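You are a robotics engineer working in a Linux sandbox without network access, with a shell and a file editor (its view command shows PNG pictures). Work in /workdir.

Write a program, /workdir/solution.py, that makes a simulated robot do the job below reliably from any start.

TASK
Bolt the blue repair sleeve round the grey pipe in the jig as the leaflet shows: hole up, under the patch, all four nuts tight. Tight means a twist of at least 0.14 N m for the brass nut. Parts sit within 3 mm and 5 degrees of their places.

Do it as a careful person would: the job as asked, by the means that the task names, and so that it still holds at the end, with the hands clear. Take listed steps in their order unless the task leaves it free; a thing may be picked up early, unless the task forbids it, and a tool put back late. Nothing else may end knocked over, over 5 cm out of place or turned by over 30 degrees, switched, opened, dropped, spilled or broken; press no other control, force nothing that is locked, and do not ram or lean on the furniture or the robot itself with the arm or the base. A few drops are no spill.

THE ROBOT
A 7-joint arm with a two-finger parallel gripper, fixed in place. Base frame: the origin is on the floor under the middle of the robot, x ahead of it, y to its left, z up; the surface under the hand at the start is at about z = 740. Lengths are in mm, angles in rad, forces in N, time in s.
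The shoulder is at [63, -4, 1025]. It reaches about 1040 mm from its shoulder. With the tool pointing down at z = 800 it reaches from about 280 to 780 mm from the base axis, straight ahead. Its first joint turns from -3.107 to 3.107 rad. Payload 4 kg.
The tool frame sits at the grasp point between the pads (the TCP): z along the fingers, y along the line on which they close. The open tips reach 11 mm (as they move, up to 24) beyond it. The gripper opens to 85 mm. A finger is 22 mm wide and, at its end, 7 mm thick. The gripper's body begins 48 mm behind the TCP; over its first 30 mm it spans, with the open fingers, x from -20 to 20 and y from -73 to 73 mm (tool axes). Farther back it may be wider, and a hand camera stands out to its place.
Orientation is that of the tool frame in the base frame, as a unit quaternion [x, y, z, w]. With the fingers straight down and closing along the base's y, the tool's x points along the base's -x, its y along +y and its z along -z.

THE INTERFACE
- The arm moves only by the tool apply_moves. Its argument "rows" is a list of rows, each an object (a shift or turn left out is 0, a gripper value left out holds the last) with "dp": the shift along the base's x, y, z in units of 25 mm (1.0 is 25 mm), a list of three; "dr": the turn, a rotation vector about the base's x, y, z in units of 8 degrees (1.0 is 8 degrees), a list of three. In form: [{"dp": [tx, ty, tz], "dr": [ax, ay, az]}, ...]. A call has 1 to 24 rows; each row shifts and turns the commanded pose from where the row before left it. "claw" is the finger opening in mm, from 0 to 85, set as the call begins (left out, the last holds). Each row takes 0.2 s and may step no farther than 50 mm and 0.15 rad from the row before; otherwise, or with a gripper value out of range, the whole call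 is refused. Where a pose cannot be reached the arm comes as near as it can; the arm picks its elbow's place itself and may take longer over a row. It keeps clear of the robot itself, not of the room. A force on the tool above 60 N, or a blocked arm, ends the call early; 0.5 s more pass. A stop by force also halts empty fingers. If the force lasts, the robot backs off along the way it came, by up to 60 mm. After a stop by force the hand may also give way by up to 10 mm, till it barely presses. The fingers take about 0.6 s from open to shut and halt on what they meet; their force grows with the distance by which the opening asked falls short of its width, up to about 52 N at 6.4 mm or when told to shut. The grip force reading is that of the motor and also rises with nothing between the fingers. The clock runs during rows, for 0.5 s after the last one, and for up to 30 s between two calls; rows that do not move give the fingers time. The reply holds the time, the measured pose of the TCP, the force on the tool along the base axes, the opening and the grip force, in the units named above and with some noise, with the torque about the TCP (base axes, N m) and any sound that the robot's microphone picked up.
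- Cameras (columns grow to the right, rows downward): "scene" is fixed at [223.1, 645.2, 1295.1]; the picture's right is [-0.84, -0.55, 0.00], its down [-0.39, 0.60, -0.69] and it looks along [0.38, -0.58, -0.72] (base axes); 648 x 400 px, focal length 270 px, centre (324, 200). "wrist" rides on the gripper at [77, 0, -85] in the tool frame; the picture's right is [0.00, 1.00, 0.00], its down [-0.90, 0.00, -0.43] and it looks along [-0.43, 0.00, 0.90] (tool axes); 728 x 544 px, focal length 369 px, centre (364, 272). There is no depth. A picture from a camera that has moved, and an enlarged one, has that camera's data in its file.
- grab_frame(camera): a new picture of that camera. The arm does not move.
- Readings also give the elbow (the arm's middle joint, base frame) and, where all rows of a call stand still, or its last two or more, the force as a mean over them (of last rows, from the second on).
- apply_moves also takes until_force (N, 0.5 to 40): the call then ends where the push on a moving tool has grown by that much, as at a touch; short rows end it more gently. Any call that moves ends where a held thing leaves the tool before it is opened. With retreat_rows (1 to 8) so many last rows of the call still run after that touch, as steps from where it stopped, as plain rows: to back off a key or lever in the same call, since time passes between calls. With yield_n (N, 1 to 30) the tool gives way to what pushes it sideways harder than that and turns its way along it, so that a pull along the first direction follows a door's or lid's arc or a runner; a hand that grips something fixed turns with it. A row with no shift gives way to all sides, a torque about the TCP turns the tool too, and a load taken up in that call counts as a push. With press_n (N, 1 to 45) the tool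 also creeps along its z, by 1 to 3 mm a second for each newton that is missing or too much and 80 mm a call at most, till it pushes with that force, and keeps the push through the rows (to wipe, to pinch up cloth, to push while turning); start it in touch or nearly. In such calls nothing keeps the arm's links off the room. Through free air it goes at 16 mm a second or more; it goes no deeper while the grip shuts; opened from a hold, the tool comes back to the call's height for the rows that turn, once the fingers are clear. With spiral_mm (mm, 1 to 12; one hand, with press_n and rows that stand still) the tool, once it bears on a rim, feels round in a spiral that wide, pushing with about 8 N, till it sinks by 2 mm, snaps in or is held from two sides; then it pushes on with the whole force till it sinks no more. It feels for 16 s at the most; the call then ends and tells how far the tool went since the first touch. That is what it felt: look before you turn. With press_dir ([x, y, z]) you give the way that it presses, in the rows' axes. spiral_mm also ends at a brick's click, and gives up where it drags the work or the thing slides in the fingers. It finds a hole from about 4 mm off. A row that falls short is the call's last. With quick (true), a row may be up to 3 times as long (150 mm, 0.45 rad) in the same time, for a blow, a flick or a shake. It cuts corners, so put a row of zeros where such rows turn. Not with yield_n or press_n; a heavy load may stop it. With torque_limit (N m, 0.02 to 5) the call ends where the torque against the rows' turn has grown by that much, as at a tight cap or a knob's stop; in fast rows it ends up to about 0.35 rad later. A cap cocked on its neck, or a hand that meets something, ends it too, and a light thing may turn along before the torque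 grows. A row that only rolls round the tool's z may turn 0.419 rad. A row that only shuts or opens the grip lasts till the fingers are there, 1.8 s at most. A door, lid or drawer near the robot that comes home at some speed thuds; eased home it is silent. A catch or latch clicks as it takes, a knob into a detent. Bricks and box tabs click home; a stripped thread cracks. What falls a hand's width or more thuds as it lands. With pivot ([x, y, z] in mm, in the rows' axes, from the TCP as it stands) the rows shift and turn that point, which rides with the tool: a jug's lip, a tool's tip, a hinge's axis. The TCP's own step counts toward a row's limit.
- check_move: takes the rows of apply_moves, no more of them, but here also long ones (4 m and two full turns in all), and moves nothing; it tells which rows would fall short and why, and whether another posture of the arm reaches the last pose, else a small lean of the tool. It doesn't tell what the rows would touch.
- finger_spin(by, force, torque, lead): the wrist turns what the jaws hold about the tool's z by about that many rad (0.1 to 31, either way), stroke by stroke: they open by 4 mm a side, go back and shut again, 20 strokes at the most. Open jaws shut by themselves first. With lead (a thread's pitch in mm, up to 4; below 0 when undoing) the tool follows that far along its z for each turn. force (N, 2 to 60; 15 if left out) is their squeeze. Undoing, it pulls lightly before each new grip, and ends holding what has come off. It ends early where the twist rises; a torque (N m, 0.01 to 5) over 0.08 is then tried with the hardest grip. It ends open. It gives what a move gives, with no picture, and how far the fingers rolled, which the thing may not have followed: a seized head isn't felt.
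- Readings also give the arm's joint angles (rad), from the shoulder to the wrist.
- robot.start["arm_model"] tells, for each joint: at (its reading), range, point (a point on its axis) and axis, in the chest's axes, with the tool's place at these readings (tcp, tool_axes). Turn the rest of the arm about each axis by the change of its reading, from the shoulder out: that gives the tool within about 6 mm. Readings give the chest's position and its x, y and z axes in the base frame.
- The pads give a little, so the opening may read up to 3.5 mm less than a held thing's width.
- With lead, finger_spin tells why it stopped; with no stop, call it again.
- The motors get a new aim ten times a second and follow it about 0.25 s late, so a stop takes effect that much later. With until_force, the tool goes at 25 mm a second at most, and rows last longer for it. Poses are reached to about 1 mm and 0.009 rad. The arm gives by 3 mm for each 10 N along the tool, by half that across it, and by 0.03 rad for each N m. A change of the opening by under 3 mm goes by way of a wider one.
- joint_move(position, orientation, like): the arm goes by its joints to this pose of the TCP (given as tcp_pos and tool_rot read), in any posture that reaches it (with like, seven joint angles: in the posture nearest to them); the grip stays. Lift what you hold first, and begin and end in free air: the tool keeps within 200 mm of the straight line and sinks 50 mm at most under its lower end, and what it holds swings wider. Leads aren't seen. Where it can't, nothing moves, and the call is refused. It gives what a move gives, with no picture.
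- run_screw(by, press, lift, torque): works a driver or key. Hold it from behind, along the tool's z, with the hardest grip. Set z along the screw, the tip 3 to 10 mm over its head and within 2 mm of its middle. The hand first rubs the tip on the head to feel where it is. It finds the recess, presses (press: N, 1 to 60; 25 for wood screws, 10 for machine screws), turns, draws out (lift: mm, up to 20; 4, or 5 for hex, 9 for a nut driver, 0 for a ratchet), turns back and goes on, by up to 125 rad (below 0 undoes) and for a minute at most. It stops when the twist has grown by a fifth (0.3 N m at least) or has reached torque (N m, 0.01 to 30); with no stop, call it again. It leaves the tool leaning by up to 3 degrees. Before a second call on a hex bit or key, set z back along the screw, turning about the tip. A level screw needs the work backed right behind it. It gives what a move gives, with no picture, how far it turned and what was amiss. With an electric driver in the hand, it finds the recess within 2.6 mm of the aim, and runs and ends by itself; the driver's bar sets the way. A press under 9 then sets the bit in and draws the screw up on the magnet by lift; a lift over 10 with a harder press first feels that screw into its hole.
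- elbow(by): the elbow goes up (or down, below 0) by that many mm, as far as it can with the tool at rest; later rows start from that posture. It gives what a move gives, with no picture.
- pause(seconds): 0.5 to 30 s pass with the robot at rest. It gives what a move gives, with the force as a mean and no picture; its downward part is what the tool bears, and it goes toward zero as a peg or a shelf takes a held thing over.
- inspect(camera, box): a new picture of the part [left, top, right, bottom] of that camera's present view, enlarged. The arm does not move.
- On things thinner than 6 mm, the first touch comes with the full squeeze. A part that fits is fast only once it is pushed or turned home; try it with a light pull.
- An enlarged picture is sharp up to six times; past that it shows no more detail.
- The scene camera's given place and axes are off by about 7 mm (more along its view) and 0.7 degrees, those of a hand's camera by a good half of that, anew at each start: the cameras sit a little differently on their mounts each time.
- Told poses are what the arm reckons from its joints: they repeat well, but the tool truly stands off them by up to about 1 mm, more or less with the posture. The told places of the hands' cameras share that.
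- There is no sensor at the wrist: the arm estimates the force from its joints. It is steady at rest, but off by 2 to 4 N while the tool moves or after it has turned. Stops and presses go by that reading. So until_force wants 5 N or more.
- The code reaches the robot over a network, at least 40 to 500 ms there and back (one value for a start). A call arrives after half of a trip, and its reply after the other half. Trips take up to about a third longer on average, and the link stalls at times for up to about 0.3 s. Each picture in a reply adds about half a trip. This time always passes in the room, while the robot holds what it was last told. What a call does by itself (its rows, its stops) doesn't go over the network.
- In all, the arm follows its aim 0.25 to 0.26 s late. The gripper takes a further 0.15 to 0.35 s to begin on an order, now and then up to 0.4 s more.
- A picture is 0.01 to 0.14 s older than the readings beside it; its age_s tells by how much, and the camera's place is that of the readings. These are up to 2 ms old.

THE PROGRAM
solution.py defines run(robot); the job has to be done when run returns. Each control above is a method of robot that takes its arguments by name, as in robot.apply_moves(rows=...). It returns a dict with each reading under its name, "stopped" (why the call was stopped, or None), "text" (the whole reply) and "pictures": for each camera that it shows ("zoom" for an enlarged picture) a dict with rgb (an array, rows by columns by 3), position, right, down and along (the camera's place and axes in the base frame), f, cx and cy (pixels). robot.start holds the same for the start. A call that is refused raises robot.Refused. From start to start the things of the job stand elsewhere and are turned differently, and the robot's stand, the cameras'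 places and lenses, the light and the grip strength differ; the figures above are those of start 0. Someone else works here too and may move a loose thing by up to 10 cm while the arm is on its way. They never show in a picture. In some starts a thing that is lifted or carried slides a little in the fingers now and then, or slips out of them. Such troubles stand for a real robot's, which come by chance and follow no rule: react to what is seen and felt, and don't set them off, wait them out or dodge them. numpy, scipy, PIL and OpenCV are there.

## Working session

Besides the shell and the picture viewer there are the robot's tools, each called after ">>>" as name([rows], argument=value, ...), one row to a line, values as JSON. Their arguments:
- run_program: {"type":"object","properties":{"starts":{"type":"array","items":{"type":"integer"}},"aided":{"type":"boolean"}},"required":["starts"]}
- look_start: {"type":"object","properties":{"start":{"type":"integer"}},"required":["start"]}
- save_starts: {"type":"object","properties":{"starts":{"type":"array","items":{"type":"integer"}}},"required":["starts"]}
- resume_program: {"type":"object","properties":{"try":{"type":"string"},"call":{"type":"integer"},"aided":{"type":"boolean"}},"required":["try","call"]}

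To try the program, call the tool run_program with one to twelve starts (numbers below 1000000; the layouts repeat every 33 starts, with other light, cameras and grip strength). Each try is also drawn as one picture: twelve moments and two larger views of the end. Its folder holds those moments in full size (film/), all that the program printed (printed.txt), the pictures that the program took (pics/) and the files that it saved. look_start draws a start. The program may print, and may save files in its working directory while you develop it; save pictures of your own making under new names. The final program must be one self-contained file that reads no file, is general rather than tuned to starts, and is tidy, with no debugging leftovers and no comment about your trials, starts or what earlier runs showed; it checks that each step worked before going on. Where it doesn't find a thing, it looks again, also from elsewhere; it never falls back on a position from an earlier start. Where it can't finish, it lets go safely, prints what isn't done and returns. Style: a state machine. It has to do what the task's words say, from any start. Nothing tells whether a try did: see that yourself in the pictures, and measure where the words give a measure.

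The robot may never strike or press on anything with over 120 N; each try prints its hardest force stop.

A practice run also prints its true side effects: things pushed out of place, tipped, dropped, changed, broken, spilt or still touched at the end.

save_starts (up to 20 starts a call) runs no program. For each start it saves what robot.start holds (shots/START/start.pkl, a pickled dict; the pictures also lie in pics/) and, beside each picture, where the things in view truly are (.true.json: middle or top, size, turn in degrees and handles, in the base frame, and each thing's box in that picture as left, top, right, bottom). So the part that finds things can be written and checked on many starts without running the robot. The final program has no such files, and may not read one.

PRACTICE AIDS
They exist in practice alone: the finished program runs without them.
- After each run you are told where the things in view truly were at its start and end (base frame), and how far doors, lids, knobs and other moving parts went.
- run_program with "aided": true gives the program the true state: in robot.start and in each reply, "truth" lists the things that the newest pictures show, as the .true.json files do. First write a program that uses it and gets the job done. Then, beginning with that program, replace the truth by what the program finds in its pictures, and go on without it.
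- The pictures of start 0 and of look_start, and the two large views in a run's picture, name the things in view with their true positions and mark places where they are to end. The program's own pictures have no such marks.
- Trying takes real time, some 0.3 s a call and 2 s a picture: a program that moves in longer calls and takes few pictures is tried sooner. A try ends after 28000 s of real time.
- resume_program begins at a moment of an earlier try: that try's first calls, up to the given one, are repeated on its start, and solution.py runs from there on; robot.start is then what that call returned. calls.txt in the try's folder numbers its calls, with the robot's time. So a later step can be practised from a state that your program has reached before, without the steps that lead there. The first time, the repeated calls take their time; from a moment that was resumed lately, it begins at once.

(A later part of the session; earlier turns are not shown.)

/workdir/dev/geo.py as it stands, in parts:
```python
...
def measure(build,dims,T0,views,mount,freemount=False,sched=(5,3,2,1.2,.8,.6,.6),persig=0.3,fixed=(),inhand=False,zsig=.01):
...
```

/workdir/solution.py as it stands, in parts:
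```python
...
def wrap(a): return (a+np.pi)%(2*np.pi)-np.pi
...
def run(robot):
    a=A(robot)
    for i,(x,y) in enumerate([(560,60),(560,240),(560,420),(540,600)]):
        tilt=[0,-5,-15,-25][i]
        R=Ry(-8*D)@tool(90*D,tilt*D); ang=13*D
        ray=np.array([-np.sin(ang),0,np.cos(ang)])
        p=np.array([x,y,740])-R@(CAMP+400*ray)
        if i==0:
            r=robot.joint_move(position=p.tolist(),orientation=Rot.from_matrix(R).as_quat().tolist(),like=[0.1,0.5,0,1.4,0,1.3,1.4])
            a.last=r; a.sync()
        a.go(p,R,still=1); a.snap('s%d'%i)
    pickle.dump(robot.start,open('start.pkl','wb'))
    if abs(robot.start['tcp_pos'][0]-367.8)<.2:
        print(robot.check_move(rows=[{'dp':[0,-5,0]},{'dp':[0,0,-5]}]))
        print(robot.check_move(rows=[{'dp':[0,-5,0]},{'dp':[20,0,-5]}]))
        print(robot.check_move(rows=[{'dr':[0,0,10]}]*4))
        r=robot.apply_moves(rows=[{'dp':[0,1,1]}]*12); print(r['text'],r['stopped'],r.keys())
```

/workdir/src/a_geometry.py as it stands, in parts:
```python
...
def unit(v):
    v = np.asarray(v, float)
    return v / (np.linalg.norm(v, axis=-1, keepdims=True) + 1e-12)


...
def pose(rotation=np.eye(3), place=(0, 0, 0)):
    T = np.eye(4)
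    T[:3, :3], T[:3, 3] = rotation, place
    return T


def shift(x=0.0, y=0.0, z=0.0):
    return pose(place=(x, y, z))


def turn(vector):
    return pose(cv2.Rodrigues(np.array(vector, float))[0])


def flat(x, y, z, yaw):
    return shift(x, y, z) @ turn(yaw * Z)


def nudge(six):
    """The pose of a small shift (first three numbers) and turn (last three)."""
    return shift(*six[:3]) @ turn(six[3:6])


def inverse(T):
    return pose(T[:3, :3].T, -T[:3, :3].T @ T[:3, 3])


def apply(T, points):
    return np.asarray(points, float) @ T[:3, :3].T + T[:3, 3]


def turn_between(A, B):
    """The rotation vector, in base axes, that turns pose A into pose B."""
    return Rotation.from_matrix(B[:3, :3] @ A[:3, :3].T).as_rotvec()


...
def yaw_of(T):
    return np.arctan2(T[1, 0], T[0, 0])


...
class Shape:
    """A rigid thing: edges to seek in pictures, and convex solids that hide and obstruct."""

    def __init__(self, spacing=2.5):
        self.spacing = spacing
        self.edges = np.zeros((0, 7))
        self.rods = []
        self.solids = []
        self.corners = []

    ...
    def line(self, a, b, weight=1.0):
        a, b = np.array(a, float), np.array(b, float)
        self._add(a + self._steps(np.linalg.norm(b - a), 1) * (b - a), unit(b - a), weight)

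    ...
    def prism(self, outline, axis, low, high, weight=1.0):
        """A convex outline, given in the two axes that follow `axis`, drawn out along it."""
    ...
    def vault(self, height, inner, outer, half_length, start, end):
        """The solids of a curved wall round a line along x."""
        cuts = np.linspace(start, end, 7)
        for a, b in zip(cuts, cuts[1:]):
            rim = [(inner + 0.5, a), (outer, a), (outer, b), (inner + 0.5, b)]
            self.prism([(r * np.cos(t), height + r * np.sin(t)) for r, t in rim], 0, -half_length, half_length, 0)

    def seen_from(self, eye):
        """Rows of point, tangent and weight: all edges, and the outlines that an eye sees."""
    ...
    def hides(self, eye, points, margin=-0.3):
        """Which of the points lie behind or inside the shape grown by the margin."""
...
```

```bash
cd /workdir
cat > src/b_parts.py <<'E'


# ---------------------------------------------------------------- the things of the job
# x runs along the pipe (or the long side), z up from the underside; lengths in mm.

PIPE_RADIUS = 13.4
PLATE_TOP = 10.0
AXIS_HEIGHT = 22.4
STUD_TOP = 52.4
BOSS_TOP = 20.0
WASHER_HEIGHT = 3.0
NUT_HEIGHT = 10.0
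PEG_SHOULDER = 25.6
STUDS = [(17.0, 30.5), (-17.0, -30.5), (-17.0, 30.5), (17.0, -30.5)]
PEGS = (-60.0, -20.0, 20.0, 60.0)
SIDES = (-1, 1)


def add_vee(shape, xs, foot, notch):
    for side in SIDES:
        shape.prism([(0, foot), (side * 22, foot), (side * 22, notch + 15), (side * 15, notch + 15), (0, notch)],
                    0, *xs, 0.5)


def jig_shape():
    shape = Shape(3.5)
    shape.box((-117.4, 117.4), (-49.6, 49.6), (0, PLATE_TOP), 0.4)
    for s in SIDES:
        shape.box((s * 102.5, s * 113.6), (-21.8, 21.8), (PLATE_TOP, 33.6), 0.3)
        add_vee(shape, (s * 80, s * 96), PLATE_TOP, 12.7)
        rail = [(0, PLATE_TOP), (6.1, PLATE_TOP), (6.1, 17), (2, 17), (0, 14.5)]
        shape.prism([(s * (22.5 + out), z) for out, z in rail], 0, -29.5, 29.5)
        shape.prism([(z, s * (30.5 + out)) for out, z in rail], 1, -21.5, 21.5)
        for t in SIDES:
            shape.arc((s * 100, t * 38, 11), 2, 3.45)
    return shape


def lower_shape():
    shape = Shape(2.0)
    shape.box((-29.8, 29.8), (-22, 22), (0, 4), 0.3)
    shape.vault(AXIS_HEIGHT, PIPE_RADIUS, 21, 29.6, np.pi + 0.05, 2 * np.pi - 0.05)
    for s in SIDES:
        shape.box((-29.7, 29.7), (s * 16.5, s * 41.2), (14.5, 22.1), 0.5)
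        shape.box((-29.8, 29.8), (s * 17, s * 22), (0, 14.5), 0)
        shape.line((-29.5, s * PIPE_RADIUS, 22.1), (29.5, s * PIPE_RADIUS, 22.1), 0.5)
        for radius in (PIPE_RADIUS, 16.5):
            shape.arc((s * 29.6, 0, AXIS_HEIGHT), 0, radius, np.pi + 0.1, 2 * np.pi - 0.1, 0.5)
    for stud in STUDS:
        shape.rod(stud, 2, 22.1, STUD_TOP - 2, 3.96, 0.7)
        shape.rod(stud, 2, STUD_TOP - 2, STUD_TOP, 3.0, 0)
        shape.arc((*stud, STUD_TOP), 2, 3.0)
    return shape


def upper_shape():
    shape = Shape(2.0)
    shape.vault(0, 16.5, 21, 30, 0.1, np.pi - 0.1)
    shape.outline((0, 0), 0, -30, 30, 21, above=8)
    for s in SIDES:
        shape.box((-30, 30), (s * 19.4, s * 41.5), (0, 8.1), 0.5)
        shape.arc((s * 30, 0, 0.1), 0, 16.5, 0.1, np.pi - 0.1)
        shape.arc((s * 30, 0, 0.1), 0, 21, 0.4, np.pi - 0.4)
    for stud in STUDS:
        shape.rod(stud, 2, 8.1, BOSS_TOP, 9.9, 0.5)
        shape.arc((*stud, BOSS_TOP), 2, 9.75, weight=0.7)
        shape.arc((*stud, BOSS_TOP), 2, 4.7, weight=1.5)
    return shape


def patch_shape():
    """Its origin lies on the axis of its curve, a little under its long edges."""
    shape = Shape(2.0)
    rim = 0.112
    shape.vault(0, PIPE_RADIUS, 16.45, 28, rim, np.pi - rim)
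    shape.outline((0, 0), 0, -28, 28, 16.45, above=2.5)
    for s in SIDES:
        shape.line((-28, s * 16.35, 1.85), (28, s * 16.35, 1.85))
        shape.arc((s * 28, 0, 0), 0, 16.45, rim, np.pi - rim)
        shape.arc((s * 28, 0, 0), 0, 13.5, rim, np.pi - rim, 0.4)
    return shape


def pipe_shape():
    """Its origin is its middle, and z points through the hole."""
    shape = Shape(2.5)
    shape.rod((0, 0), 0, -100, 100, PIPE_RADIUS)
    for s in SIDES:
        shape.arc((s * 100, 0, 0), 0, PIPE_RADIUS)
        shape.arc((s * 100, 0, 0), 0, 10.6, weight=0.7)
    return shape


def washer_shape():
    shape = Shape(1.0)
    shape.rod((0, 0), 2, 0, WASHER_HEIGHT, 9.25, 0)
    shape.arc((0, 0, WASHER_HEIGHT), 2, 9.25)
    shape.arc((0, 0, WASHER_HEIGHT), 2, 4.57)
    shape.arc((0, 0, 0), 2, 9.25, weight=0.6)
    return shape


def nut_shape():
    """Two of its flats face along y."""
    shape = Shape(0.8)
    a = np.arange(6) * np.pi / 3
    shape.prism(7.52 * np.c_[np.cos(a), np.sin(a)], 2, 0, NUT_HEIGHT)
    shape.arc((0, 0, NUT_HEIGHT), 2, 4.25, weight=1.5)
    return shape


def board_shape():
    shape = Shape(3.5)
    shape.box((-81.8, 81.8), (-37.8, 37.8), (0, 13.8))
    for x in PEGS:
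        for s in SIDES:
            shape.rod((x, s * 20), 2, 13.8, PEG_SHOULDER, 5.7, 0)
            shape.arc((x, s * 20, 29), 2, 4.0, weight=0.3)
    return shape


def rest_shape():
    shape = Shape(3.0)
    shape.box((-70, 70), (-19.5, 19.5), (0, 7.5))
    for s in SIDES:
        add_vee(shape, (s * 54, s * 70), 0, 8.5)
    return shape


def wrench_shape():
    """The tee wrench, standing in its block."""
    shape = Shape(3.5)
    shape.box((-45, 45), (-27, 27), (0, 40))
    shape.rod((0, 0), 2, 40, 118, 7, 0)
    shape.rod((0, 118), 0, -48, 48, 8)
    return shape


def leaflet_shape():
    """Its origin is the middle of its lower edge, and it leans toward y."""
    shape = Shape(6.0)
    shape.prism([(0, 0), (193, 0), (193, 265), (0, 2)], 0, -210, 210, 0)
    shape.line((-210, 0, 2), (210, 0, 2))
    for s in SIDES:
        shape.line((s * 210, 0, 2), (s * 210, 193, 265))
    return shape


SHAPES = {"jig": jig_shape(), "lower shell": lower_shape(), "upper shell": upper_shape(), "patch": patch_shape(),
          "pipe": pipe_shape(), "washer": washer_shape(), "nut": nut_shape(), "peg board": board_shape(),
          "pipe rest": rest_shape(), "wrench": wrench_shape(), "leaflet": leaflet_shape()}


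# ---------------------------------------------------------------- the gripper, in the tool frame

FULLY_OPEN = 85.0
CAMERA_TILT = np.arcsin(0.4301)
TOLD_MOUNT = shift(76.9, 0, -84.7) @ turn(-CAMERA_TILT * Y) @ turn(np.pi / 2 * Z)


def tip_reach(opening):
    """How far the tips stand beyond the TCP: the fingers swing on links."""
    return np.sqrt(57.49 ** 2 - (opening / 2 - 5.6) ** 2) - 33.3


def gripper_shape(opening):
    shape = Shape(1.5)
    half, tip = opening / 2, tip_reach(opening)
    for s in SIDES:
        inner, outer = s * half, s * (half + 6.6)
        shape.box((-11, 11), (inner, outer), (tip - 37.2, tip), 0)
        shape.box((-7.5, 7.5), (outer, s * (half + 14)), (tip - 40, tip - 12), 0)
        for x, y in ((11, inner), (11, outer), (-11, inner)):
            shape.line((x, y, tip - 6), (x, y, tip - 35))
        shape.line((10, inner + s, tip - 1.65), (10, outer - s, tip - 1.65), 3.0)
        link = [(half + 1, tip - 38), (half + 15, tip - 38), (24, -80), (4, -80)]
        shape.prism([(s * y, z) for y, z in link], 0, -19.5, 19.5, 0)
        brace = [(half + 10, tip - 41), (half + 33, tip - 44), (68 - opening / 9, -85), (25, -85)]
        shape.prism([(s * y, z) for y, z in brace], 0, -14, 14, 0)
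    shape.box((-20, 20), (-22, 22), (-90, -66), 0)
    shape.rod((0, 0), 2, -310, -85, 46, 0)
    return shape
E
cat > src/c_vision.py <<'E'


# ---------------------------------------------------------------- pictures

def ramp(value, zero, one):
    return np.clip((value - zero) / (one - zero), 0, 1)


def blur(image, sigma):
    return cv2.GaussianBlur(image, (0, 0), sigma)


def sample(image, pixels):
    """The image at a two-dimensional array of (column, row) places."""
    return cv2.remap(image, np.asarray(pixels, np.float32), None, cv2.INTER_LINEAR, borderMode=cv2.BORDER_REPLICATE)


def grain(image, sigma):
    """The direction across edges as a double angle, of length near 1 on a clear edge and 0 elsewhere."""
    soft = blur(image, sigma)
    gx, gy = (cv2.Sobel(soft, cv2.CV_32F, *order) * sigma / 8 for order in ((1, 0), (0, 1)))
    xx, yy, xy = (gx * gx).sum(2), (gy * gy).sum(2), (gx * gy).sum(2)
    level = xx + yy
    return np.dstack([xx - yy, 2 * xy]) / (0.5 * level + 0.5 * cv2.dilate(level, np.ones((3, 3))) + 6e-4)[..., None]


class Mount:
    """The place of the wrist camera on the tool; all views share it, so calibration betters them all."""

    def __init__(self):
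        self.pose = TOLD_MOUNT


class View:
    """A picture of the wrist camera."""

    def __init__(self, picture, opening, mount):
        self.mount = mount
        self.rgb = blur(np.asarray(picture["rgb"], np.float32), 0.7)
        self.log = np.log(self.rgb + 20)
        self.f = picture["f"]
        self.centre = np.array([picture["cx"], picture["cy"]]) - 0.5
        self.size = np.array(self.rgb.shape[1::-1])
        axes = Rotation.from_matrix(np.c_[picture["right"], picture["down"], picture["along"]]).as_matrix()
        self.hand = pose(axes, picture["position"]) @ inverse(TOLD_MOUNT)
        self.gripper = gripper_shape(opening)
        self._grains = {}
        self._free = None

    @property
    def camera(self):
        return self.hand @ self.mount.pose

    def pixels(self, in_camera):
        return in_camera[..., :2] / np.maximum(in_camera[..., 2:], 1.0) * self.f + self.centre

    def project(self, points):
        return self.pixels(apply(inverse(self.camera), points))

    def scale(self, point):
        """Pixels per mm at that point."""
        return self.f / max(apply(inverse(self.camera), point)[2], 30.0)

    def in_frame(self, pixels):
        return ((pixels > 3) & (pixels < self.size - 4)).all(-1)

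    def past_gripper(self, pixels):
        """Which pixels lie in the picture and well clear of the gripper's outline."""
        if self._free is None or self._free[0] is not self.mount.pose:
            free = np.ones(self.rgb.shape[:2], np.uint8)
            for corners in self.gripper.corners[:-1]:
                outline = self.pixels(apply(inverse(self.mount.pose), corners))
                cv2.fillConvexPoly(free, cv2.convexHull(outline.round().astype(np.int32)), 0)
            slack = 41 if self.mount.pose is TOLD_MOUNT else 7
            self._free = (self.mount.pose, cv2.erode(free, np.ones((slack, slack), np.uint8)))
        at = np.clip(pixels.round().astype(int), 0, self.size - 1)
        return self.in_frame(pixels) & (self._free[1][at[..., 1], at[..., 0]] > 0)

    def grain(self, slack):
        """The edge directions, spread over about `slack` pixels."""
        level = int(np.clip(round(np.log2(max(slack, 1.0))), 0, 4))
        if level not in self._grains:
            self._grains[level] = blur(grain(self.log, 0.8 + 0.2 * level), 0.6 * 2 ** level)
        return self._grains[level]

    def edge_offsets(self, pixels, normals, reach):
        """For each pixel, the way along its normal to the likeliest edge, and whether there is one."""
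        step = max(1.0, reach / 12)
        count = int(np.ceil(reach / step)) + 2
        ways = np.arange(-count, count + 1) * step
        lines = pixels[:, None] + normals[:, None] * ways[None, :, None]
        beside = normals[:, None, ::-1] * [-1, 1]
        profile = sum(sample(self.rgb, lines + k * beside) for k in (-1.5, 0, 1.5)) / 3
        slope = np.linalg.norm(profile[:, 2:] - profile[:, :-2], axis=2) / 2
        slope *= 140 / (profile.mean((1, 2))[:, None] + 30)
        before, here, after = slope[:, :-2], slope[:, 1:-1], slope[:, 2:]
        peak = (here > before) & (here >= after) & (here > 3.5)
        way = ways[2:-2] + step * np.where(peak, 0.5 * (before - after) / (before - 2 * here + after - 1e-6), 0)
        merit = peak * np.sqrt(np.minimum(here, 40)) * np.exp(-2 * (way / reach) ** 2)
        best = merit.argmax(1)[:, None]
        return np.take_along_axis(way, best, 1)[:, 0], merit.max(1) > 0


# ---------------------------------------------------------------- fitting shapes to pictures

def visible_edges(view, shape, seen, others):
    """The edge rows of a shape at pose `seen` in the camera's frame that nothing hides, with pixels and normals."""
    eye = inverse(seen)[:3, 3]
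    rows = shape.seen_from(eye)
    pixels = view.pixels(apply(seen, rows[:, :3]))
    rows = rows[view.in_frame(pixels) if shape is view.gripper else view.past_gripper(pixels)]
    rows = rows[~shape.hides(eye, rows[:, :3])]
    for other, place in others:
        into = inverse(place) @ view.camera
        rows = rows[~other.hides(into[:3, 3], apply(into @ seen, rows[:, :3]))]
    pixels = view.pixels(apply(seen, rows[:, :3]))
    tangents = view.pixels(apply(seen, rows[:, :3] + 0.1 * rows[:, 3:6])) - pixels
    return rows, pixels, unit(tangents[:, ::-1] * [-1, 1])


def adjust(terms, spread, reaches):
    """Robust least squares on edge distances.

    A term is (view, shape, others, seen), where seen(x) is the shape's pose in the camera's frame.
    `spread` is the prior spread of each unknown, `reaches` how far to seek edges in each round, in mm.
    """
    spread = np.maximum(spread, 1e-6)
    x = np.zeros(len(spread))
    for reach in reaches:
        errors, slopes, weights = [], [], []
        for view, shape, others, seen in terms:
            rows, pixels, normals = visible_edges(view, shape, seen(x), others)
            if len(rows) < 5:
                continue
            span = max(2.5, reach * view.f / np.median(apply(seen(x), rows[:, :3])[:, 2]))
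            way, found = view.edge_offsets(pixels, normals, span)
            noise = max(0.4, 0.2 * span)
            moved = [view.pixels(apply(seen(x + dx), rows[:, :3])) - pixels for dx in 1e-4 * np.eye(len(x))]
            slopes.append(np.sum(np.array(moved) * normals, 2).T / (1e-4 * noise))
            errors.append(-way / noise)
            weights.append(found * rows[:, 6] ** 2)
        if not errors:
            break
        error, slope, weight = np.concatenate(errors), np.vstack(slopes), np.concatenate(weights)
        dx = np.zeros(len(x))
        for _ in range(8):
            weighted = slope.T * (0.3 * weight / (1 + (error + slope @ dx) ** 2) ** 1.5)
            dx = -np.linalg.solve(weighted @ slope + np.diag(spread ** -2), weighted @ error + x / spread ** 2)
        x += dx
    return x


def agreement(shape, places, views, others=(), slack=0.0):
    """How well the pictures' edges follow the shape at each of some nearby poses, from 0 to about 1."""
    places = np.asarray(places)
    total, weight = np.zeros(len(places)), 0.0
    for view in views:
        seen = inverse(view.camera) @ places
        rows = visible_edges(view, shape, seen[0], others)[0]
        stride = 1 + len(rows) * len(places) // 60000
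        rows = rows[::stride]
        if len(rows):
            points = rows[:, :3] @ seen[:, :3, :3].transpose(0, 2, 1) + seen[:, None, :3, 3]
            pixels = view.pixels(points)
            t = unit(view.pixels(points + 0.1 * rows[:, 3:6] @ seen[:, :3, :3].transpose(0, 2, 1)) - pixels)
            found = sample(view.grain(slack * view.scale(places[0, :3, 3])), pixels)
            match = found[..., 0] * (t[..., 1] ** 2 - t[..., 0] ** 2) - found[..., 1] * 2 * t[..., 0] * t[..., 1]
            total += stride * (match * view.in_frame(pixels)) @ rows[:, 6]
            weight += stride * rows[:, 6].sum()
    return total / max(weight, 0.15 * shape.edges[:, 6].sum())


def in_frame_of(frame, place):
    """A function from six small numbers to `place` shifted and turned by them in the axes of `frame`."""
    local = inverse(frame) @ place
    return lambda six: frame @ nudge(six) @ local


def home_in(shape, place, views, spread, others=(), frame=None, rounds=4):
    """A coarse search round `place`, in ever smaller clouds of trial poses."""
    random = np.random.default_rng(0)
    spread = np.array(spread, float)
    size = np.abs(shape.edges[:, :2]).max()
    for _ in range(rounds):
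        moved = in_frame_of(place if frame is None else frame, place)
        trials = [place] + [moved(six) for six in random.uniform(-1, 1, (250, 6)) * spread]
        slack = 0.25 * max(spread[:3].max(), size * spread[3:].max())
        place = trials[np.argmax(agreement(shape, trials, views, others, min(slack, 0.15 * size, 3.0)))]
        spread = spread * 0.55
    return place


def fit(shape, place, views, spread, others=(), frame=None, reaches=(2.0, 1.2, 0.7, 0.5)):
    """The pose near `place` that suits the pictures best, and its agreement."""
    moved = in_frame_of(place if frame is None else frame, place)
    terms = [(view, shape, others, lambda x, into=inverse(view.camera): into @ moved(x)) for view in views]
    place = moved(adjust(terms, spread, reaches))
    return place, float(agreement(shape, [place], views, others)[0])


def calibrate(jig, views, others=()):
    """Sets the camera's place on the tool from views of the jig and the fingers; gives the jig's pose."""
    mount = views[0].mount
    fingers = views[0].gripper
    moved = home_in(fingers, views[0].hand, views[:1], (9, 9, 9, 0, 0, 0), rounds=5)
    mount.pose = inverse(moved) @ views[0].camera
    jig = home_in(SHAPES["jig"], jig, views, (10, 10, 4, 0, 0, 0.03), others)
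    start, terms = mount.pose, []
    for k, view in enumerate(views):
        def jig_seen(x, k=k, hand=view.hand):
            camera = shift(*x[10 + 3 * k:13 + 3 * k]) @ hand @ nudge(x[:6]) @ start
            return inverse(camera) @ jig @ flat(*x[6:10])
        terms.append((view, SHAPES["jig"], others, jig_seen))
        terms.append((view, view.gripper, (), lambda x: inverse(nudge(x[:6]) @ start)))
    spread = [2, 2, 2, 0.02, 0.02, 0.02, 5, 5, 5, 0.03] + [0.05] * 3 * len(views)
    x = adjust(terms, np.array(spread), (4, 3, 2, 1.5, 1, 0.7, 0.5, 0.5))
    mount.pose = nudge(x[:6]) @ start
    return jig @ flat(*x[6:10])


# ---------------------------------------------------------------- finding things on the bench

def colours(log):
    """How much each pixel of a log picture looks like each material."""
    warm = log[..., 0] - log[..., 2]
    green = log[..., 1] - (log[..., 0] + log[..., 2]) / 2
    light = log.mean(-1)
    around = blur(cv2.dilate(blur(light, 2), np.ones((21, 21))), 5)
    grey = ramp(np.abs(warm + 0.05), 0.36, 0.22) * ramp(np.abs(green), 0.15, 0.08)
    return {"wood": ramp(warm, 0.22, 0.4) * ramp(green, -0.15, -0.05),
            "blue": ramp(warm, -0.28, -0.55) * ramp(green, -0.3, -0.18),
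            "red": ramp(warm, 0.3, 0.6) * ramp(green, -0.12, -0.25),
            "black": grey * ramp(around - light, 0.4, 0.8) * ramp(light, 4.9, 4.5),
            "paper": grey * ramp(warm, -0.08, 0.04) * ramp(light, 4.6, 5.2),
            "grey": grey}


class Chart:
    """Views laid flat on a level plane over the bench; rows run along x and columns along y."""
    CELL = 2.0

    def __init__(self, views, height, centre, radius):
        ticks = np.arange(-radius, radius + 1, self.CELL)
        self.points = np.dstack(np.meshgrid(centre[0] + ticks, centre[1] + ticks, [height], indexing="ij"))
        self.layers = []
        for view in views:
            pixels = view.project(self.points)
            steep = ramp(unit(view.camera[:3, 3] - self.points)[..., 2], 0.5, 1.0) ** 2
            soft = blur(view.log, max(0.3, 0.35 * self.CELL * view.scale((*centre[:2], height))))
            self.layers.append((sample(soft, pixels), (steep * view.past_gripper(pixels)).astype(np.float32)))

    def mean(self, measure):
        total = sum(np.atleast_3d(measure(image)) * weight[..., None] for image, weight in self.layers)
        return np.squeeze(total / (sum(weight for _, weight in self.layers)[..., None] + 0.01)).astype(np.float32)

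    def under(self, image, length, width, yaw):
        """The mean of the image under a turned rectangle round each cell."""
        count = int(np.hypot(length, width) / 2 / self.CELL) + 1
        x, y = np.mgrid[-count:count + 1, -count:count + 1] * self.CELL
        kernel = (ramp(length / 2 - np.abs(x * np.cos(yaw) + y * np.sin(yaw)), -1, 1)
                  * ramp(width / 2 - np.abs(y * np.cos(yaw) - x * np.sin(yaw)), -1, 1))
        return cv2.filter2D(image, -1, (kernel / kernel.sum()).astype(np.float32), borderType=cv2.BORDER_CONSTANT)

    def peaks(self, merits, yaws, count, apart):
        """The best (x, y, yaw, merit), no two alike."""
        merits, found = np.array(merits), []
        for _ in range(count):
            k, i, j = np.unravel_index(merits.argmax(), merits.shape)
            if merits[k, i, j] <= 0.03:
                break
            found.append((*self.points[i, j, :2], yaws[k], merits[k, i, j]))
            local = apply(inverse(flat(*self.points[i, j], yaws[k])), self.points)
            near = (np.abs(local[..., 0]) < apart[0]) & (np.abs(local[..., 1]) < apart[1])
            merits[np.abs(wrap(yaws - yaws[k], np.pi))[:, None, None] < apart[2] * near] = 0
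        return found

    def blobs(self, colour, length, width, count):
        """Where a rectangle of that colour stands out."""
        image = self.mean(lambda log: colours(log)[colour])
        yaws = np.arange(0, 180, 7.5) * DEG
        grown = (length + 16) * (width + 16) / (length * width)
        merits = []
        for yaw in yaws:
            inside = self.under(image, length, width, yaw)
            border = (grown * self.under(image, length + 16, width + 16, yaw) - inside) / (grown - 1)
            merits.append(inside - border)
        return self.peaks(merits, yaws, count, (length / 2, width / 2, 28 * DEG))

    def bars(self, length, width, count):
        """Where a grey band is shaded along its whole length, as a round bar is."""
        grey = self.mean(lambda log: colours(log)["grey"] - colours(log)["black"])
        edges = self.mean(lambda log: grain(log, 0.7))
        yaws = np.arange(0, 180, 3.0) * DEG
        merits = [self.under(edges @ np.float32([np.cos(2 * yaw), -np.sin(2 * yaw)]), length, width + 6, yaw)
                  * ramp(self.under(grey, length, width - 8, yaw), 0.55, 0.9) for yaw in yaws]
        return self.peaks(merits, yaws, count, (length / 3, width / 2, 20 * DEG))


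# For each thing: its colour, the length, width and height of that coloured face, and the height of its origin.
LOOKS = {"jig": ("wood", 235, 100, 10, 0), "peg board": ("wood", 164, 76, 14, 0), "pipe rest": ("wood", 140, 42, 10, 0),
         "lower shell": ("blue", 60, 83, 22, 0), "upper shell": ("blue", 60, 83, 14, 0),
         "patch": ("black", 56, 33, 8, -1.6), "wrench": ("red", 96, 16, 118, 0), "pipe": ("grey", 200, 27, 17, 17)}
LYING = np.array([1, 1, 0.05, 0, 0, 0.03])
LEANING = np.array([1, 1, 1, 0, 0.01, 0.01])


def paint(name, place, views):
    """The share of a thing's face that has the right colour."""
    colour, length, width, height, origin = LOOKS[name]
    chart = Chart(views, place[2, 3] - origin + height, place[:3, 3], length / 2 + 40)
    local = np.abs(apply(inverse(flat(*place[:3, 3], yaw_of(place))), chart.points))
    face = (local[..., 0] < length / 2 - 3) & (local[..., 1] < width / 2 - 4)
    if name == "lower shell":
        face &= local[..., 1] > 19
    return chart.mean(lambda log: colours(log)[colour])[face].mean()


def detect(name, views, bench, centre, radius, others=()):
    """Seeks a thing that lies on the bench within `radius` of `centre`; gives its best pose and a score."""
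    shape = SHAPES[name]
    colour, length, width, height, origin = LOOKS[name]
    chart = Chart(views, bench + height, centre, radius + length / 2)
    count = 8 if radius > 200 else 4
    best = (None, 0.0)
    for x, y, yaw, _ in chart.bars(length, width, count) if name == "pipe" else chart.blobs(colour, length, width, count):
        place = flat(x, y, bench + origin, yaw)
        near = [view for view in views if view.past_gripper(view.project(apply(place, shape.edges[::9, :3]))).mean() > 0.3]
        if name == "pipe":
            place = home_in(shape, place, near, (0, 8, 14, 0, 0.12, 0.05), others)
            place = home_in(shape, place, near, (40, 0, 0, 0, 0, 0), others, rounds=1)
        else:
            place = home_in(shape, place, near, (10, 10, 0, 0, 0, min(0.35, 22 / length)), others)
        place, score = fit(shape, place, near, 5 * (LEANING if name == "pipe" else LYING), others)
        if score > best[1]:
            score *= ramp(paint(name, place, near), 0.1, 0.55)
            best = max(best, (place, score), key=lambda found: found[1])
    return best
E
cat > build.sh <<'E'
#!/bin/bash
cd /workdir; cat src/[a-z]_*.py > dev/sol.py
E
chmod +x build.sh; ./build.sh
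cat > dev/tools.py <<'E'
import sys,pickle,glob,time,json
sys.path.insert(0,'/workdir/dev')
from sol import *
np.set_printoptions(precision=2,suppress=True,linewidth=160)
NAMES={'studded lower shell':'lower shell','arched upper shell':'upper shell','rubber patch':'patch','holed grey pipe':'pipe','peg board':'peg board','pipe rest':'pipe rest','wrench block':'wrench','sleeve leaflet':'leaflet'}
def load(f,mount,opening=85.3):
    d=pickle.load(open(f,'rb')); v=View(list(d['pictures'].values())[0],opening,mount); v.truth=d.get('truth',[]); return v
def draw(v,items,others=(),label=None,col=(255,0,0)):
    im=np.ascontiguousarray(np.clip(v.rgb,0,255).astype(np.uint8))
    for sh,T in items:
        if T is None: continue
        for p in visible_edges(v,sh,inverse(v.camera)@T,others)[1]:
            cv2.circle(im,tuple(np.round(p*16).astype(int).tolist()),10,col,-1,cv2.LINE_AA,4)
    if label: cv2.putText(im,label,(4,16),0,.55,(255,0,255),2)
    return im
def sheet(ims,cols,out,sc=1):
    ims=[cv2.resize(i,(int(728*sc),int(544*sc)),interpolation=cv2.INTER_AREA) for i in ims]
    while len(ims)%cols: ims.append(ims[0]*0)
    cv2.imwrite(out,np.vstack([np.hstack(ims[i:i+cols]) for i in range(0,len(ims),cols)])[...,::-1])
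E
cat > dev/t_det.py <<'E'
from tools import *
cv2.setNumThreads(1)
for s in sys.argv[1:]:
    d=glob.glob(f'/workdir/runs/00[56]_start{s}')[0]; m=Mount()
    vs=[load(f'{d}/s{i}.pkl',m) for i in range(4)]
    tr={NAMES[t['name']]:t for v in vs for t in v.truth if t['name'] in NAMES}
    t0=time.time(); J,sc=detect('jig',vs,740,(560,330),380)
    J=calibrate(J,vs)
    e=inverse(TOLD_MOUNT)@m.pose
    out=f'{s} jig {J[:3,3]} {yaw_of(J)/DEG:.1f} {sc:.2f}>{agreement(SHAPES["jig"],[J],vs)[0]:.2f} m{e[:3,3]}{turn_between(np.eye(4),e)/DEG}\n   '
    oth=[(SHAPES['jig'],J)]
    for n in ['lower shell','upper shell','peg board','pipe rest','wrench','pipe','patch']:
        T,sc=detect(n,vs,J[2,3],(560,330),380)
        if T is None or n not in tr: out+=f'| {n} NONE '; continue
        er=np.linalg.norm((T[:3,3]-tr[n]['centre'])[:3 if n=='pipe' else 2]); ey=wrap(yaw_of(T)/DEG-tr[n]['yaw'],180)
        out+=f"| {n[:6]} {sc:.2f} "+(f"**{er:.0f},{ey:.0f}** " if er>3 or abs(ey)>2.5 else '')
    print(out,f'{time.time()-t0:.0f}s',flush=True)
E
cd dev; export OMP_NUM_THREADS=1 OPENBLAS_NUM_THREADS=1; (python3 t_det.py 0 1 2 3 4 5 6 7 8 9 > o1.txt 2>&1 & python3 t_det.py 10 11 12 13 14 15 18 19 20 > o2.txt 2>&1; wait); cat o1.txt o2.txt
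```

```text
0 jig [605.3  279.02 739.92] 90.0 0.57>0.58 m[ 0.9   0.13 -0.2 ][ 0.23  0.06 -0.05]
   | lower  0.16 **144,-38** | upper  0.53 | peg bo 0.64 | pipe r 0.37 | wrench 0.67 | pipe 0.47 **10,-0** | patch 0.63  16s
1 jig [555.57 229.24 738.43] 90.0 0.38>0.56 m[ 0.33  0.79 -4.08][-0.47 -0.36  0.33]
   | lower  0.10 **161,41** | upper  0.44 | peg bo 0.64 | pipe r 0.39 | wrench 0.66 | pipe 0.46 **5,2** | patch 0.68  15s
2 jig [655.58 230.71 738.91] 90.1 0.33>0.54 m[ -0.74  -3.83 -10.1 ][-0.3  -0.04 -0.39]
   | lower  0.19 **125,29** | upper  0.55 | peg bo 0.45 | pipe r 0.36 **3,0** | wrench 0.68 | pipe 0.52 **17,0** | patch 0.66  16s
3 jig [705.61 278.76 739.28] 90.0 0.51>0.58 m[ 2.62 -0.16 -2.42][0.09 0.12 0.26]
   | lower  0.15 **101,35** | upper  0.49 | peg bo 0.66 | pipe r 0.41 | wrench 0.70 | pipe 0.43 **19,0** | patch 0.68  14s
4 jig [653.55 280.74 741.29] 90.1 0.43>0.56 m[ 0.79  3.6  -6.84][-0.05 -0.16 -0.1 ]
   | lower  0.52 | upper  0.56 | peg bo 0.57 | pipe r 0.38 **11,-2** | wrench 0.70 | pipe 0.62 **8,0** | patch 0.69  14s
5 jig [704.73 227.83 740.98] 90.0 0.54>0.57 m[-2.65 -1.6  -0.64][-0.04 -0.21 -0.16]
   | lower  0.17 **290,61** | upper  0.55 | peg bo 0.65 | pipe r 0.42 | wrench 0.65 | pipe 0.42 **4,4** | patch 0.56  12s
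6 jig [655.85 280.25 739.63] 90.0 0.44>0.59 m[-2.6  -2.1   6.72][-0.06 -0.03  0.14]
   | lower  0.16 **142,-14** | upper  0.50 | peg bo 0.65 | pipe r 0.42 | wrench 0.69 | pipe 0.55 **8,-0** | patch 0.65  12s
7 jig [650.99 383.07 743.19] 90.1 0.54>0.58 m[-4.66 -0.64 -1.7 ][ 0.26 -0.21  0.13]
   | lower  0.18 **80,-15** | upper  0.49 **6,0** | peg bo 0.67 **4,0** | pipe r 0.41 **5,0** | wrench 0.61 **6,-0** | pipe 0.38 **301,57** | patch 0.31 **381,-89**  11s
8 jig [554.16 229.87 740.31] 90.1 0.35>0.43 m[ 1.49 -1.54 -3.89][-0.08  0.29  0.04]
   | lower  0.55 | upper  0.44 | peg bo 0.66 | pipe r 0.41 | wrench 0.63 | pipe 0.40 **11,2** | patch 0.71  11s
9 jig [555.58 329.84 738.56] 90.0 0.47>0.56 m[-1.04  2.47 -2.3 ][-0.37  0.22  0.19]
   | lower  0.54 | upper  0.53 | peg bo 0.63 | pipe r 0.39 | wrench 0.69 | pipe 0.41 **5,-0** | patch 0.72  11s
10 jig [606.39 380.22 739.38] 90.0 0.44>0.57 m[-1.96  4.29 -3.73][-0.21  0.37 -0.24]
   | lower  0.20 **118,20** | upper  0.51 | peg bo 0.66 | pipe r 0.40 | wrench 0.63 | pipe 0.52 **5,-0** | patch 0.68  16s
11 jig [554.9  180.03 739.67] 90.0 0.57>0.58 m[-0.51 -0.02  1.59][-0.07  0.07  0.14]
   | lower  0.19 **142,33** | upper  0.46 | peg bo 0.63 | pipe r 0.27 **141,69** | wrench 0.69 | pipe 0.52 **246,-7** | patch 0.71  15s
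12 jig [653.2  330.77 738.07] 90.0 0.54>0.58 m[-4.54  0.13  1.7 ][0.2  0.39 0.24]
   | lower  0.07 **104,86** | upper  0.48 | peg bo 0.63 | pipe r 0.37 | wrench 0.65 | pipe 0.49 **11,0** | patch 0.67  16s
13 jig [607.8  280.49 740.55] 89.9 0.52>0.52 m[1.56 3.3  0.06][ 0.09 -0.16  0.01]
   | lower  0.15 **135,5** | upper  0.47 **3,-1** | peg bo 0.64 **3,0** | pipe r 0.41 **4,-1** | wrench 0.63 | pipe 0.44 **233,73** | patch 0.67 **4,-1**  15s
14 jig [655.31 279.59 740.95] 90.0 0.50>0.57 m[-0.35  4.17 -1.58][ 0.43  0.61 -0.19]
   | lower  0.18 **107,69** | upper  0.49 | peg bo 0.61 | pipe r 0.40 | wrench 0.66 | pipe 0.60 **4,-2** | patch 0.70  13s
15 jig [653.87 327.74 739.67] 90.0 0.56>0.56 m[-0.36  0.73  0.06][-0.09  0.04  0.03]
   | lower  0.24 **105,-8** | upper  0.56 | peg bo 0.59 **3,0** | pipe r 0.35 **13,-2** | wrench 0.65 | pipe 0.54 **40,1** | patch 0.68 **3,-0**  13s
18 jig [654.79 231.03 740.04] 90.0 0.40>0.54 m[-0.15  2.18  5.58][-0.05 -0.27  0.12]
   | lower  0.22 **118,56** | upper  0.52 | peg bo 0.65 | pipe r 0.44 | wrench 0.69 | pipe 0.45 **16,1** | patch 0.71  11s
19 jig [655.69 231.28 739.5 ] 90.1 0.50>0.54 m[ 2.49 -0.66 -1.75][-0.23 -0.16 -0.04]
   | lower  0.17 **113,80** | upper  0.52 | peg bo 0.63 | pipe r 0.35 **3,-1** | wrench 0.66 | pipe 0.44 **142,-83** | patch 0.72  11s
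20 jig [703.45 229.52 742.09] 90.0 0.34>0.41 m[-1.29  3.59 -4.4 ][-0.11 -0.01 -0.47]
   | lower  0.16 **133,33** | upper  0.44 | peg bo 0.59 | pipe r 0.30 | wrench 0.70 | pipe 0.51 **500,85** | patch 0.51  11s
```

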